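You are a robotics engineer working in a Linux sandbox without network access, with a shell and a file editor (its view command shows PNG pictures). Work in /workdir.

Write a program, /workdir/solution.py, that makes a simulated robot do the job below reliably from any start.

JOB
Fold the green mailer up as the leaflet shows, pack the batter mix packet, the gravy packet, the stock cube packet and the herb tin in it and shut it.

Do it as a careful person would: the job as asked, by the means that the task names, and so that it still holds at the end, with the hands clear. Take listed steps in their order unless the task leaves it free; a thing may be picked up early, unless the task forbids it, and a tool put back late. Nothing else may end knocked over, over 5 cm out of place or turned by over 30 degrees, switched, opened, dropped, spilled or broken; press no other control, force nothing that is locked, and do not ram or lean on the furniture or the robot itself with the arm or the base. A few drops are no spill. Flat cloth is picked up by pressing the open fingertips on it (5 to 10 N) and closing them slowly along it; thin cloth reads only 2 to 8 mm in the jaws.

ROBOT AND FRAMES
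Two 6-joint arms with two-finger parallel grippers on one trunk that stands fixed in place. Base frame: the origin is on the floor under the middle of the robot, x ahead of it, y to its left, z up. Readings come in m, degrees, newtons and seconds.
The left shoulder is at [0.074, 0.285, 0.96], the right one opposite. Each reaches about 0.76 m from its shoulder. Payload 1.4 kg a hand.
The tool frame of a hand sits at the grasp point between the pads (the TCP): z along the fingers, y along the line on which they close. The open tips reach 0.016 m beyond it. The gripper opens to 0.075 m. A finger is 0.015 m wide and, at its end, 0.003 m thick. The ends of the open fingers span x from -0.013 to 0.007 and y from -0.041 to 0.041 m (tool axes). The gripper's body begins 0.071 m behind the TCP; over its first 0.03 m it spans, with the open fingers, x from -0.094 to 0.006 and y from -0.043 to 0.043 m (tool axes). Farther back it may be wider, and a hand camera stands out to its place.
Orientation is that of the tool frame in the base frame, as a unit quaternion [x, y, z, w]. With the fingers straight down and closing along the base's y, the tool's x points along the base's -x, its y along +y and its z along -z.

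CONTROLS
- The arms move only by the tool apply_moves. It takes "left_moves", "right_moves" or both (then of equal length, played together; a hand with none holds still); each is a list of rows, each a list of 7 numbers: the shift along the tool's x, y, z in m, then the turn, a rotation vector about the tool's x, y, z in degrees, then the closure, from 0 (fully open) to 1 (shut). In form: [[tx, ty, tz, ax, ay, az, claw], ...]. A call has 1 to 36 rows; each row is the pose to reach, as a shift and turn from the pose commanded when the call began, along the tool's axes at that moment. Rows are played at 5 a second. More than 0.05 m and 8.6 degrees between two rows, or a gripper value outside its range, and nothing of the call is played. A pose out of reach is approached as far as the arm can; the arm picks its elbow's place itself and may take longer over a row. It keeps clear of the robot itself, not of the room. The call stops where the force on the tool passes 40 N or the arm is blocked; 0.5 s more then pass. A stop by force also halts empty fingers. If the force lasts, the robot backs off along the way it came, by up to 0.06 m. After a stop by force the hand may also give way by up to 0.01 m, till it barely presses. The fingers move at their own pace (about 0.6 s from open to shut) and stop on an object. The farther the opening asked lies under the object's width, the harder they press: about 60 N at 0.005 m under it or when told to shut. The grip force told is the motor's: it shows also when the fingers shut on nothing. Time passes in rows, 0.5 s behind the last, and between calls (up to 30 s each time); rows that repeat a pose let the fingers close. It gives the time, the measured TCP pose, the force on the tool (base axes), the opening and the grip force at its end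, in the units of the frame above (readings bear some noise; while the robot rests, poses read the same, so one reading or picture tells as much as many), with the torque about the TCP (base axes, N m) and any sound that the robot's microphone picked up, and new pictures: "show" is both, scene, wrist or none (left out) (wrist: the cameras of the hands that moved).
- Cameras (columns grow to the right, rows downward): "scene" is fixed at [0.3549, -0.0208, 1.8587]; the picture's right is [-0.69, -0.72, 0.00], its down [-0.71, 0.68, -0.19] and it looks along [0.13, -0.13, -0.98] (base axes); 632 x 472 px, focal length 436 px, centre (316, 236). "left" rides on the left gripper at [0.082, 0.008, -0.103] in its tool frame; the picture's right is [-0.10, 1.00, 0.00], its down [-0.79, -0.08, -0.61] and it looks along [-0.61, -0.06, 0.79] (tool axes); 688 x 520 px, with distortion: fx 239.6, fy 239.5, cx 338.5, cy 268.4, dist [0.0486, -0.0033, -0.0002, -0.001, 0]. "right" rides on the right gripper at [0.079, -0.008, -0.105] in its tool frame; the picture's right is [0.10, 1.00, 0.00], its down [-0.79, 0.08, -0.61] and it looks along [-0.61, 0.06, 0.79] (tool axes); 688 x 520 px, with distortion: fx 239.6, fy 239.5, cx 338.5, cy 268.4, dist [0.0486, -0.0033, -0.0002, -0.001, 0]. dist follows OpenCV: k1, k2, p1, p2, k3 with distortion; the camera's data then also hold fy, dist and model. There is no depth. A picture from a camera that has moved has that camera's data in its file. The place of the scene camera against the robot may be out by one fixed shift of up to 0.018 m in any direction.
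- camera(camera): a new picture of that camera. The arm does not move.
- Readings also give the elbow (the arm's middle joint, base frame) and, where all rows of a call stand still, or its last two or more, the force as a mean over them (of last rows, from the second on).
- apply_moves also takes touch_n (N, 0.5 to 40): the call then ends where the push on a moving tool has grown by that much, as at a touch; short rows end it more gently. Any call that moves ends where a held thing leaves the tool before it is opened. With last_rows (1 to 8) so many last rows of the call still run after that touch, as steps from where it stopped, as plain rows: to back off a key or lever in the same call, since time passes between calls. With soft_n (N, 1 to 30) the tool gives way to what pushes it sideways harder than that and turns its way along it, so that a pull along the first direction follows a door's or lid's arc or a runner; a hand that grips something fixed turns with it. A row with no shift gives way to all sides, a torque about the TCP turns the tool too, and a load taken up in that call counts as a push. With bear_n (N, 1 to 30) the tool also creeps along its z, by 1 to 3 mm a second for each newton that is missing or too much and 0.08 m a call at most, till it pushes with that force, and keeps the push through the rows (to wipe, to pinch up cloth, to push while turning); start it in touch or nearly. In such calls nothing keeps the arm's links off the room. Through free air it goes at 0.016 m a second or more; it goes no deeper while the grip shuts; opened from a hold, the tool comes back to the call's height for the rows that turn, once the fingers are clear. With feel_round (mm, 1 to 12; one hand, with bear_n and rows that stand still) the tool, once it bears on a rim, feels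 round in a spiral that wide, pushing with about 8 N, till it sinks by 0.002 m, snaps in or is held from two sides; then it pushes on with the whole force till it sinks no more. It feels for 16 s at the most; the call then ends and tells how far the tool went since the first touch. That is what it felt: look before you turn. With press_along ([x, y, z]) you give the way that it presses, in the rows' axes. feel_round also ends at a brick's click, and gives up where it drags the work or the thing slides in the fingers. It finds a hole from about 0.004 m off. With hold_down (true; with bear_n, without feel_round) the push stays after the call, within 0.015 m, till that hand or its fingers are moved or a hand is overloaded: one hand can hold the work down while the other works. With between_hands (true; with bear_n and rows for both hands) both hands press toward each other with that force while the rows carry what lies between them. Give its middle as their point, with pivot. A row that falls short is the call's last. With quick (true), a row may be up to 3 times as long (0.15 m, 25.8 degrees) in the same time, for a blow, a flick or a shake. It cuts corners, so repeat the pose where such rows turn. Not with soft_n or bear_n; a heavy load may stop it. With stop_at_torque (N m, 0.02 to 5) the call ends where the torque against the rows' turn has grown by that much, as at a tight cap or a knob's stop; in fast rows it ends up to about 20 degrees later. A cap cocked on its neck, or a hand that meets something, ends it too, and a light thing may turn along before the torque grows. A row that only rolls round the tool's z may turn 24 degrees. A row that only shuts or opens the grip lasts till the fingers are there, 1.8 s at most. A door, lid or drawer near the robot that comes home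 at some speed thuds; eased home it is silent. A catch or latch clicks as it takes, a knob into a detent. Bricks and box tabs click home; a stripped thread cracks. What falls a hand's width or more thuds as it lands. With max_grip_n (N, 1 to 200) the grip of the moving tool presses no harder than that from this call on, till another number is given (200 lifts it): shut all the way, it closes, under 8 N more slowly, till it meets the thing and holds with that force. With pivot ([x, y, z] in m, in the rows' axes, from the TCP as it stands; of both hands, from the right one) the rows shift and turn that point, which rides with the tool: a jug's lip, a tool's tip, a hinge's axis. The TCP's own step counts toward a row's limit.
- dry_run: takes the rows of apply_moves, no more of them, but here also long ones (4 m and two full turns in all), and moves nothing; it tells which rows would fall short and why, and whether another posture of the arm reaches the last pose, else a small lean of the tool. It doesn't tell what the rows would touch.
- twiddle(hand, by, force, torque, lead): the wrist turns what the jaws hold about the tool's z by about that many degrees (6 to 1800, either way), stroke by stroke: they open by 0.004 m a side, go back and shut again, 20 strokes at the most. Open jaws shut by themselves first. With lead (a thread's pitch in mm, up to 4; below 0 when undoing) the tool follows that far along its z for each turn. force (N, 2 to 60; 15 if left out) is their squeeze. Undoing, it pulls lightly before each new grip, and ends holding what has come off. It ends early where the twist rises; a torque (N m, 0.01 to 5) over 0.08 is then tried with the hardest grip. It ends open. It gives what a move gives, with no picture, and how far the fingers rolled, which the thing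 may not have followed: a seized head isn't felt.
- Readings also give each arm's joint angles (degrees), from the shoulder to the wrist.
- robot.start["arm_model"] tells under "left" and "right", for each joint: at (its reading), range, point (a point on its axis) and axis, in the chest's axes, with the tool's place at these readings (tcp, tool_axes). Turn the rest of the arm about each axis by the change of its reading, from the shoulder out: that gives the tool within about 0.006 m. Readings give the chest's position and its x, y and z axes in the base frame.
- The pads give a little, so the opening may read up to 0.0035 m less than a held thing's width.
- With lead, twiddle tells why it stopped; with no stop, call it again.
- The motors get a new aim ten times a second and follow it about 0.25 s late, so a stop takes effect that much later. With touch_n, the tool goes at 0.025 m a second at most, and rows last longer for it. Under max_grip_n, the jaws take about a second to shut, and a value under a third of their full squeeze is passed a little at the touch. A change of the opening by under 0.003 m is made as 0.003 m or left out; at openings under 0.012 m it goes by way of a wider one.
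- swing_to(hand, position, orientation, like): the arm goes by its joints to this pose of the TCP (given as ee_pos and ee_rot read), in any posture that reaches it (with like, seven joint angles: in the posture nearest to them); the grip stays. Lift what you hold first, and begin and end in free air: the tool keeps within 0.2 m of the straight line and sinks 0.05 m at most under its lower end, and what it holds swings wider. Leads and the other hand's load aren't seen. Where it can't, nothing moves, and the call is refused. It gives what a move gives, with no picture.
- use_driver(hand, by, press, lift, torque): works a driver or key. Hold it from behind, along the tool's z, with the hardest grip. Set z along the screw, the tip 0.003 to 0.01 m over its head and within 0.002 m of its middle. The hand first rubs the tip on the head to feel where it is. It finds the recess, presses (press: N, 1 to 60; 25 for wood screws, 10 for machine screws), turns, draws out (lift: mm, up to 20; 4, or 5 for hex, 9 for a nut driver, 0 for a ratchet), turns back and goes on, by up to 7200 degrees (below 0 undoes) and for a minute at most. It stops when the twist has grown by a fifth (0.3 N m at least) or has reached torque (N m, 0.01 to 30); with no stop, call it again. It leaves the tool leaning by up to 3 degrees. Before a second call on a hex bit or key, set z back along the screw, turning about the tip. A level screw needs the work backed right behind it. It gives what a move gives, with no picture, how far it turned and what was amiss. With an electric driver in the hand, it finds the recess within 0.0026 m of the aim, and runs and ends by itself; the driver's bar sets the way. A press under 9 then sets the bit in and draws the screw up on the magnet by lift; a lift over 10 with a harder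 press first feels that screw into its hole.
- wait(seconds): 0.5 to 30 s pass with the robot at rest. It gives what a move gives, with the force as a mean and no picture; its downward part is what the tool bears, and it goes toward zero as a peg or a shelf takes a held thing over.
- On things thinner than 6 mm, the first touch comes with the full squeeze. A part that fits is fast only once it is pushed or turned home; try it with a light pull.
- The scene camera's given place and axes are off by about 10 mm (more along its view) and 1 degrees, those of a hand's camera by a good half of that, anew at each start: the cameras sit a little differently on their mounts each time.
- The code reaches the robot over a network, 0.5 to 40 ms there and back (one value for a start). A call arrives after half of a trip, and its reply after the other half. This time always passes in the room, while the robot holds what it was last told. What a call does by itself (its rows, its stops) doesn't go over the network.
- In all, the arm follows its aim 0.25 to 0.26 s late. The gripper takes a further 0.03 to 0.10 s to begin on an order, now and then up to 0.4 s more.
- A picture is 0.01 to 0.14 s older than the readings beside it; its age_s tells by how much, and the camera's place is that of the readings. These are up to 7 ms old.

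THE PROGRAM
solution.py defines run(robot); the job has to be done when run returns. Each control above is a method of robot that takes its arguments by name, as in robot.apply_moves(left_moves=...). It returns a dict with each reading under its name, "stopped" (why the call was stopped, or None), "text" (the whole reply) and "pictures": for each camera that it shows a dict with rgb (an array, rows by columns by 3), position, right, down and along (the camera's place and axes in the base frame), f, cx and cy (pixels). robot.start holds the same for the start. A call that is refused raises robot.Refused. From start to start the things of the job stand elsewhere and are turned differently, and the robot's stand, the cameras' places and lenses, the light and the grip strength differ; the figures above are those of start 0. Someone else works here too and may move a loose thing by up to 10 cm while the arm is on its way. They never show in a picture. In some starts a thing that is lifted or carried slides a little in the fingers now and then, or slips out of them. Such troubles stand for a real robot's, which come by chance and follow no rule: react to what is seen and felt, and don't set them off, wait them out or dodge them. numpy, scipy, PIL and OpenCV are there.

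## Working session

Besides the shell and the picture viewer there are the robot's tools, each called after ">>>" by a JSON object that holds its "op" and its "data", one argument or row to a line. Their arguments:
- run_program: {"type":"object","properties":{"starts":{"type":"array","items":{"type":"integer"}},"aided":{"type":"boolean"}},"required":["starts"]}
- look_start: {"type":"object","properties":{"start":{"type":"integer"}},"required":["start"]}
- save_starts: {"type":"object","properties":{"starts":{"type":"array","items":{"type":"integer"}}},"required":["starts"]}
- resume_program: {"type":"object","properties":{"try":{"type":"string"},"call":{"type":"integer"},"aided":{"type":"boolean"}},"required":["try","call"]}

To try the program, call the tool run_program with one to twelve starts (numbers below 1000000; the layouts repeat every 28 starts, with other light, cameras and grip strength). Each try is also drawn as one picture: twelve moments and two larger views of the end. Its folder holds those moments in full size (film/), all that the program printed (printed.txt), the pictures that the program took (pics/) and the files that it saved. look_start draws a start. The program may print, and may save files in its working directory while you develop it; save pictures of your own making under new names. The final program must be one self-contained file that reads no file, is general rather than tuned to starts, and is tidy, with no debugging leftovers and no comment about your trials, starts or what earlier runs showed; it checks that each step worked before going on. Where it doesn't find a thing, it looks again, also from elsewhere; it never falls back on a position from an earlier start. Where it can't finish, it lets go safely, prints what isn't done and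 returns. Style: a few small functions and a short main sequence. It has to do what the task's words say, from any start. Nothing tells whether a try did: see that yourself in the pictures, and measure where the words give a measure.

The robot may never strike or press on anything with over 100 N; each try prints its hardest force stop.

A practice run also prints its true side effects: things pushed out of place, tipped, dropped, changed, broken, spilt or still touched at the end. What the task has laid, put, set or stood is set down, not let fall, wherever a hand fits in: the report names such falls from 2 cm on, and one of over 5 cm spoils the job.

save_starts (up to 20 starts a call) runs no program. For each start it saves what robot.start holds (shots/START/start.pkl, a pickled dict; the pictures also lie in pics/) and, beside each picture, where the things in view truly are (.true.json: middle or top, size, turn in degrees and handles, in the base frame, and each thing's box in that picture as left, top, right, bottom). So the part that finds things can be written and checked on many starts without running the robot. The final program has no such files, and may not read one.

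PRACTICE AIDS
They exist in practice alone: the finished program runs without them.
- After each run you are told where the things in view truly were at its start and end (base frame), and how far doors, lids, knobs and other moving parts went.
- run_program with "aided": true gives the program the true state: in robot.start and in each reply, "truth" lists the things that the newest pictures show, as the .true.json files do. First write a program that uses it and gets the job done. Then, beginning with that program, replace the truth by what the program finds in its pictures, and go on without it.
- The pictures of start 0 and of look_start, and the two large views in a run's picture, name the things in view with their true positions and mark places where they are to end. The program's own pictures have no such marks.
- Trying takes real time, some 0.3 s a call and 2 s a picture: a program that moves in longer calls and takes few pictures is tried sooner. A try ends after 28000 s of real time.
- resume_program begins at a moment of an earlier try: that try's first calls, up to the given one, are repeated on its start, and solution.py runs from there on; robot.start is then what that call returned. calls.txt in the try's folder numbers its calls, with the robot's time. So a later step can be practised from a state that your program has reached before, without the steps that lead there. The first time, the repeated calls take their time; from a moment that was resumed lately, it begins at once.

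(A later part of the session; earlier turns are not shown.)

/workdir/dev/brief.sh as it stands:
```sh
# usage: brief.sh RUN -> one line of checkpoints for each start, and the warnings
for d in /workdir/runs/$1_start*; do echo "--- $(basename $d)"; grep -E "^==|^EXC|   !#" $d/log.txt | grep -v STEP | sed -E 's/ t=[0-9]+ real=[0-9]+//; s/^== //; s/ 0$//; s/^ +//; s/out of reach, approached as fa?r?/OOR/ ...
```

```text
truly, at the start (base frame, m): green mailer middle [0.395, 0.168, 0.741], turned -118.0 degrees; batter mix packet middle [0.295, -0.181, 0.755], turned 42.0 degrees; green mailer inside top [0.399, 0.167, 0.743], turned -118.0 degrees; gravy packet middle [0.341, -0.239, 0.754], turned 37.0 degrees; stock cube packet middle [0.388, -0.296, 0.753], turned 41.0 degrees; herb tin middle [0.434, -0.354, 0.754], turned 36.0 degrees; small steel tray middle [0.363, -0.265, 0.746], turned 39.0 degrees; green mailer right front ear middle [0.246, 0.095, 0.741], turned to -0.0 degrees (shut 90.0, open 0.0); green mailer right outer wall middle [0.329, 0.044, 0.741], turned to 0.0 degrees (shut 90.0, open 0.0); green mailer right wall top middle [0.313, 0.012, 0.741], turned to 0.0 degrees (shut 90.0, open 0.0); green mailer right inner wall middle [0.296, -0.019, 0.741], turned to 0.0 degrees (shut 90.0, open 0.0); green mailer front wall middle [0.308, 0.214, 0.741], turned to 0.0 degrees (shut 90.0, open 0.0); green mailer right back ear middle [0.419, 0.003, 0.741], turned to 0.0 degrees (shut 90.0, open 0.0); green mailer back wall middle [0.483, 0.122, 0.741], turned to -0.0 degrees (shut 90.0, open 0.0); green mailer right lid wing middle [0.513, -0.031, 0.741], turned to 0.0 degrees (shut 90.0, open 0.0); green mailer left front ear middle [0.372, 0.333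, 0.741], turned to -0.0 degrees (shut 90.0, open 0.0)
truly, at the end (base frame, m): green mailer left wall top middle [0.381, 0.291, 0.807], turned to 81.4 degrees (shut 90.0, open 0.0); green mailer left outer wall middle [0.38, 0.294, 0.774], turned to 89.6 degrees (shut 90.0, open 0.0); green mailer left lid wing middle [0.381, 0.283, 0.78], turned to 89.1 degrees (shut 90.0, open 0.0); green mailer left inner wall middle [0.381, 0.287, 0.775], turned to 97.9 degrees (shut 90.0, open 0.0); green mailer right wall top middle [0.393, 0.081, 0.807], turned to 81.8 degrees (shut 90.0, open 0.0); green mailer right outer wall middle [0.393, 0.078, 0.774], turned to 89.6 degrees (shut 90.0, open 0.0); green mailer right inner wall middle [0.393, 0.085, 0.775], turned to 97.5 degrees (shut 90.0, open 0.0); green mailer right lid wing middle [0.392, 0.089, 0.78], turned to 90.1 degrees (shut 90.0, open 0.0); green mailer lid middle [0.387, 0.186, 0.804], turned to 90.9 degrees (shut 90.0, open 0.0); green mailer front wall middle [0.32, 0.182, 0.774], turned to 89.2 degrees (shut 90.0, open 0.0); green mailer tuck flap middle [0.323, 0.182, 0.773], turned to 88.8 degrees (shut 90.0, open 0.0); green mailer back wall middle [0.453, 0.19, 0.774], turned to 91.2 degrees (shut 90.0, open 0.0); small steel tray middle [0.363, -0.265, 0.746], turned 39.0 degrees
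truly, parts that move: green mailer right front ear turns from 90 (shut) to 0 (open) degrees: -0 at the start, -28.9 to 163.7 on the way, 89.6 at the end; green mailer right outer wall turns from 90 (shut) to 0 (open) degrees: 0 at the start, 0 to 90.4 on the way, 89.6 at the end; green mailer right wall top turns from 90 (shut) to 0 (open) degrees: 0 at the start, -0.3 to 88 on the way, 81.8 at the end; green mailer right inner wall turns from 90 (shut) to 0 (open) degrees: 0 at the start, -0.2 to 105 on the way, 97.5 at the end; green mailer front wall turns from 90 (shut) to 0 (open) degrees: 0 at the start, 0 to 147.4 on the way, 89.2 at the end; green mailer right back ear turns from 90 (shut) to 0 (open) degrees: 0 at the start, -38.6 to 155.4 on the way, 90 at the end; green mailer back wall turns from 90 (shut) to 0 (open) degrees: -0 at the start, -0 to 151.3 on the way, 91.2 at the end; green mailer right lid wing turns from 90 (shut) to 0 (open) degrees: 0 at the start, 0 to 156.2 on the way, 90.1 at the end
The mailer is folded, packed and shut.

start 203: the program ran to its end; ended at 1370 s after 994 calls; force stops 0; side effects: none; picture: runs/143_start203/film.png
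truly, at the start (base frame, m): green mailer middle [0.451, 0.272, 0.741], turned -142.0 degrees; batter mix packet middle [0.659, -0.172, 0.755], turned -89.0 degrees; green mailer inside top [0.453, 0.269, 0.743], turned -142.0 degrees; gravy packet middle [0.585, -0.17, 0.754], turned -94.0 degrees; stock cube packet middle [0.511, -0.167, 0.753], turned -90.0 degrees; herb tin middle [0.437, -0.164, 0.754], turned -95.0 degrees; green mailer right inner wall middle [0.283, 0.141, 0.741], turned to 0.0 degrees (shut 90.0, open 0.0); green mailer right wall top middle [0.311, 0.163, 0.741], turned to 0.0 degrees (shut 90.0, open 0.0); green mailer right outer wall middle [0.339, 0.185, 0.741], turned to 0.0 degrees (shut 90.0, open 0.0); green mailer right back ear middle [0.404, 0.112, 0.741], turned to 0.0 degrees (shut 90.0, open 0.0); green mailer right front ear middle [0.284, 0.266, 0.741], turned to -0.0 degrees (shut 90.0, open 0.0); green mailer right lid wing middle [0.477, 0.042, 0.741], turned to 0.0 degrees (shut 90.0, open 0.0); green mailer back wall middle [0.512, 0.194, 0.741], turned to -0.0 degrees (shut 90.0, open 0.0); green mailer front wall middle [0.39, 0.35, 0.741], turned to 0.0 degrees (shut 90.0, open 0.0); green mailer lid middle [0.572, 0.117, 0.741], turned to 0.0 degrees (shut 90.0, open 0.0); pot stand frame middle [0.555, -0.565, 0.749], turned -90.0 degrees
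truly, at the end (base frame, m): green mailer left wall top middle [0.377, 0.287, 0.807], turned to 80.9 degrees (shut 90.0, open 0.0); green mailer left outer wall middle [0.377, 0.29, 0.774], turned to 89.6 degrees (shut 90.0, open 0.0); green mailer left lid wing middle [0.377, 0.279, 0.78], turned to 89.1 degrees (shut 90.0, open 0.0); green mailer left inner wall middle [0.377, 0.283, 0.776], turned to 98.4 degrees (shut 90.0, open 0.0); green mailer right wall top middle [0.375, 0.077, 0.807], turned to 87.7 degrees (shut 90.0, open 0.0); green mailer right outer wall middle [0.375, 0.073, 0.774], turned to 89.6 degrees (shut 90.0, open 0.0); green mailer right inner wall middle [0.375, 0.08, 0.775], turned to 91.6 degrees (shut 90.0, open 0.0); green mailer right lid wing middle [0.374, 0.086, 0.78], turned to 92.7 degrees (shut 90.0, open 0.0); green mailer lid middle [0.376, 0.182, 0.804], turned to 90.9 degrees (shut 90.0, open 0.0); green mailer front wall middle [0.309, 0.183, 0.774], turned to 89.2 degrees (shut 90.0, open 0.0); green mailer tuck flap middle [0.312, 0.183, 0.773], turned to 88.8 degrees (shut 90.0, open 0.0); green mailer back wall middle [0.442, 0.181, 0.774], turned to 91.2 degrees (shut 90.0, open 0.0); small steel tray middle [0.55, -0.169, 0.746], turned -92.0 degrees
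truly, parts that move: green mailer right inner wall turns from 90 (shut) to 0 (open) degrees: 0 at the start, -0.2 to 100.1 on the way, 91.6 at the end; green mailer right wall top turns from 90 (shut) to 0 (open) degrees: 0 at the start, -0.4 to 98 on the way, 87.7 at the end; green mailer right outer wall turns from 90 (shut) to 0 (open) degrees: 0 at the start, 0 to 90.4 on the way, 89.6 at the end; green mailer right back ear turns from 90 (shut) to 0 (open) degrees: 0 at the start, -35.9 to 157.1 on the way, 90.1 at the end; green mailer right front ear turns from 90 (shut) to 0 (open) degrees: -0 at the start, -37.3 to 159.8 on the way, 89.6 at the end; green mailer right lid wing turns from 90 (shut) to 0 (open) degrees: 0 at the start, 0 to 161.3 on the way, 92.7 at the end; green mailer back wall turns from 90 (shut) to 0 (open) degrees: -0 at the start, -0.1 to 150.4 on the way, 91.2 at the end; green mailer front wall turns from 90 (shut) to 0 (open) degrees: 0 at the start, 0 to 149.4 on the way, 89.2 at the end
The mailer is folded, packed and shut.

start 204: the program ran to its end; ended at 1240 s after 932 calls; force stops 0; side effects: none; picture: runs/143_start204/film.png
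truly, at the start (base frame, m): green mailer middle [0.302, 0.13, 0.741], turned -79.0 degrees; batter mix packet middle [0.465, -0.249, 0.755], turned 54.0 degrees; green mailer inside top [0.306, 0.131, 0.743], turned -79.0 degrees; gravy packet middle [0.522, -0.295, 0.754], turned 49.0 degrees; stock cube packet middle [0.58, -0.342, 0.753], turned 53.0 degrees; herb tin middle [0.637, -0.388, 0.754], turned 48.0 degrees; green mailer right front ear middle [0.233, -0.021, 0.741], turned to -0.0 degrees (shut 90.0, open 0.0); green mailer right outer wall middle [0.33, -0.008, 0.741], turned to 0.0 degrees (shut 90.0, open 0.0); green mailer front wall middle [0.205, 0.111, 0.741], turned to 0.0 degrees (shut 90.0, open 0.0); green mailer right wall top middle [0.337, -0.043, 0.741], turned to 0.0 degrees (shut 90.0, open 0.0); green mailer right inner wall middle [0.343, -0.078, 0.741], turned to 0.0 degrees (shut 90.0, open 0.0); green mailer right back ear middle [0.424, 0.017, 0.741], turned to 0.0 degrees (shut 90.0, open 0.0); green mailer back wall middle [0.4, 0.15, 0.741], turned to -0.0 degrees (shut 90.0, open 0.0); small steel tray middle [0.549, -0.317, 0.746], turned 51.0 degrees; green mailer left front ear middle [0.18, 0.244, 0.741], turned to -0.0 degrees (shut 90.0, open 0.0); green mailer left outer wall middle [0.275, 0.269, 0.741], turned to 0.0 degrees (shut 90.0, open 0.0)
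truly, at the end (base frame, m): green mailer left wall top middle [0.38, 0.291, 0.807], turned to 84.4 degrees (shut 90.0, open 0.0); green mailer left outer wall middle [0.38, 0.295, 0.774], turned to 89.6 degrees (shut 90.0, open 0.0); green mailer left lid wing middle [0.38, 0.283, 0.78], turned to 89.1 degrees (shut 90.0, open 0.0); green mailer left inner wall middle [0.38, 0.287, 0.775], turned to 94.9 degrees (shut 90.0, open 0.0); green mailer right wall top middle [0.387, 0.081, 0.807], turned to 89.3 degrees (shut 90.0, open 0.0); green mailer right outer wall middle [0.387, 0.078, 0.774], turned to 89.6 degrees (shut 90.0, open 0.0); green mailer right inner wall middle [0.387, 0.085, 0.775], turned to 90.0 degrees (shut 90.0, open 0.0); green mailer right lid wing middle [0.387, 0.091, 0.78], turned to 93.7 degrees (shut 90.0, open 0.0); green mailer lid middle [0.384, 0.186, 0.804], turned to 90.9 degrees (shut 90.0, open 0.0); green mailer front wall middle [0.317, 0.184, 0.774], turned to 89.2 degrees (shut 90.0, open 0.0); green mailer tuck flap middle [0.32, 0.184, 0.773], turned to 88.8 degrees (shut 90.0, open 0.0); green mailer back wall middle [0.449, 0.188, 0.774], turned to 91.2 degrees (shut 90.0, open 0.0); small steel tray middle [0.549, -0.317, 0.746], turned 51.0 degrees
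truly, parts that move: green mailer right front ear turns from 90 (shut) to 0 (open) degrees: -0 at the start, -50.5 to 159.6 on the way, 89.6 at the end; green mailer right outer wall turns from 90 (shut) to 0 (open) degrees: 0 at the start, 0 to 90.4 on the way, 89.6 at the end; green mailer front wall turns from 90 (shut) to 0 (open) degrees: 0 at the start, 0 to 152.9 on the way, 89.2 at the end; green mailer right wall top turns from 90 (shut) to 0 (open) degrees: 0 at the start, 0 to 98.1 on the way, 89.3 at the end; green mailer right inner wall turns from 90 (shut) to 0 (open) degrees: 0 at the start, 0 to 96.6 on the way, 90 at the end; green mailer right back ear turns from 90 (shut) to 0 (open) degrees: 0 at the start, -50.2 to 156.7 on the way, 90 at the end; green mailer back wall turns from 90 (shut) to 0 (open) degrees: -0 at the start, -0.1 to 154.6 on the way, 91.2 at the end; green mailer left front ear turns from 90 (shut) to 0 (open) degrees: -0 at the start, -50.5 to 155.5 on the way, 89.6 at the end
Stopped in pack_item: the herb tin didn't get to its place
The mailer is folded, packed and shut.

start 205: the program ran to its end; ended at 1031 s after 752 calls; force stops 0; side effects: none; picture: runs/143_start205/film.png
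truly, at the start (base frame, m): green mailer middle [0.304, 0.133, 0.741], turned -74.0 degrees; batter mix packet middle [0.22, -0.234, 0.755], turned 101.0 degrees; green mailer inside top [0.307, 0.134, 0.743], turned -74.0 degrees; gravy packet middle [0.293, -0.224, 0.754], turned 96.0 degrees; stock cube packet middle [0.366, -0.213, 0.753], turned 100.0 degrees; herb tin middle [0.44, -0.202, 0.754], turned 95.0 degrees; small steel tray middle [0.327, -0.219, 0.746], turned 98.0 degrees; green mailer right front ear middle [0.248, -0.024, 0.741], turned to -0.0 degrees (shut 90.0, open 0.0); green mailer right outer wall middle [0.343, -0.003, 0.741], turned to 0.0 degrees (shut 90.0, open 0.0); green mailer front wall middle [0.209, 0.105, 0.741], turned to 0.0 degrees (shut 90.0, open 0.0); green mailer right wall top middle [0.353, -0.037, 0.741], turned to 0.0 degrees (shut 90.0, open 0.0); green mailer right inner wall middle [0.363, -0.071, 0.741], turned to 0.0 degrees (shut 90.0, open 0.0); green mailer right back ear middle [0.435, 0.031, 0.741], turned to 0.0 degrees (shut 90.0, open 0.0); green mailer back wall middle [0.399, 0.161, 0.741], turned to -0.0 degrees (shut 90.0, open 0.0); green mailer left front ear middle [0.172, 0.234, 0.741], turned to -0.0 degrees (shut 90.0, open 0.0); green mailer left outer wall middle [0.264, 0.268, 0.741], turned to 0.0 degrees (shut 90.0, open 0.0)
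truly, at the end (base frame, m): green mailer middle [0.378, 0.082, 0.741], turned -88.0 degrees; green mailer inside top [0.382, 0.083, 0.743], turned -88.0 degrees; gravy packet middle [0.413, 0.042, 0.753], turned -89.0 degrees; stock cube packet middle [0.409, 0.123, 0.752], turned 91.0 degrees; herb tin middle [0.44, -0.202, 0.754], turned 95.0 degrees; green mailer left lid wing middle [0.445, 0.206, 0.873], turned to -3.5 degrees (shut 90.0, open 0.0); green mailer left wall top middle [0.374, 0.187, 0.807], turned to 82.0 degrees (shut 90.0, open 0.0); green mailer left outer wall middle [0.374, 0.191, 0.774], turned to 89.6 degrees (shut 90.0, open 0.0); green mailer left inner wall middle [0.375, 0.184, 0.775], turned to 97.3 degrees (shut 90.0, open 0.0); green mailer tuck flap middle [0.452, 0.085, 0.965], turned to -0.6 degrees (shut 90.0, open 0.0); green mailer lid middle [0.448, 0.085, 0.871], turned to -1.3 degrees (shut 90.0, open 0.0); green mailer front wall middle [0.312, 0.08, 0.774], turned to 89.7 degrees (shut 90.0, open 0.0); green mailer back wall middle [0.445, 0.085, 0.774], turned to 89.1 degrees (shut 90.0, open 0.0); small steel tray middle [0.327, -0.219, 0.746], turned 98.0 degrees; green mailer right wall top middle [0.382, -0.023, 0.807], turned to 80.3 degrees (shut 90.0, open 0.0); green mailer right lid wing middle [0.452, -0.036, 0.873], turned to 0.7 degrees (shut 90.0, open 0.0)
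truly, parts that move: green mailer right front ear turns from 90 (shut) to 0 (open) degrees: -0 at the start, -57.6 to 156.8 on the way, 89.6 at the end; green mailer right outer wall turns from 90 (shut) to 0 (open) degrees: 0 at the start, 0 to 90.4 on the way, 89.6 at the end; green mailer front wall turns from 90 (shut) to 0 (open) degrees: 0 at the start, 0 to 155.6 on the way, 89.7 at the end; green mailer right wall top turns from 90 (shut) to 0 (open) degrees: 0 at the start, -10.6 to 98.1 on the way, 80.3 at the end; green mailer right inner wall turns from 90 (shut) to 0 (open) degrees: 0 at the start, -12.2 to 110.7 on the way, 99 at the end; green mailer right back ear turns from 90 (shut) to 0 (open) degrees: 0 at the start, -62 to 151.7 on the way, 89.6 at the end; green mailer back wall turns from 90 (shut) to 0 (open) degrees: -0 at the start, -0 to 158.3 on the way, 89.1 at the end; green mailer left front ear turns from 90 (shut) to 0 (open) degrees: -0 at the start, -60.2 to 159.2 on the way, 89.6 at the end
Stopped in pack_item: the gravy packet didn't get to its place
Gave up (the batter mix packet isn't to be seen). Not done: pack the packets and the tin; fold the lid's wings; fold the tuck flap and shut the lid
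```

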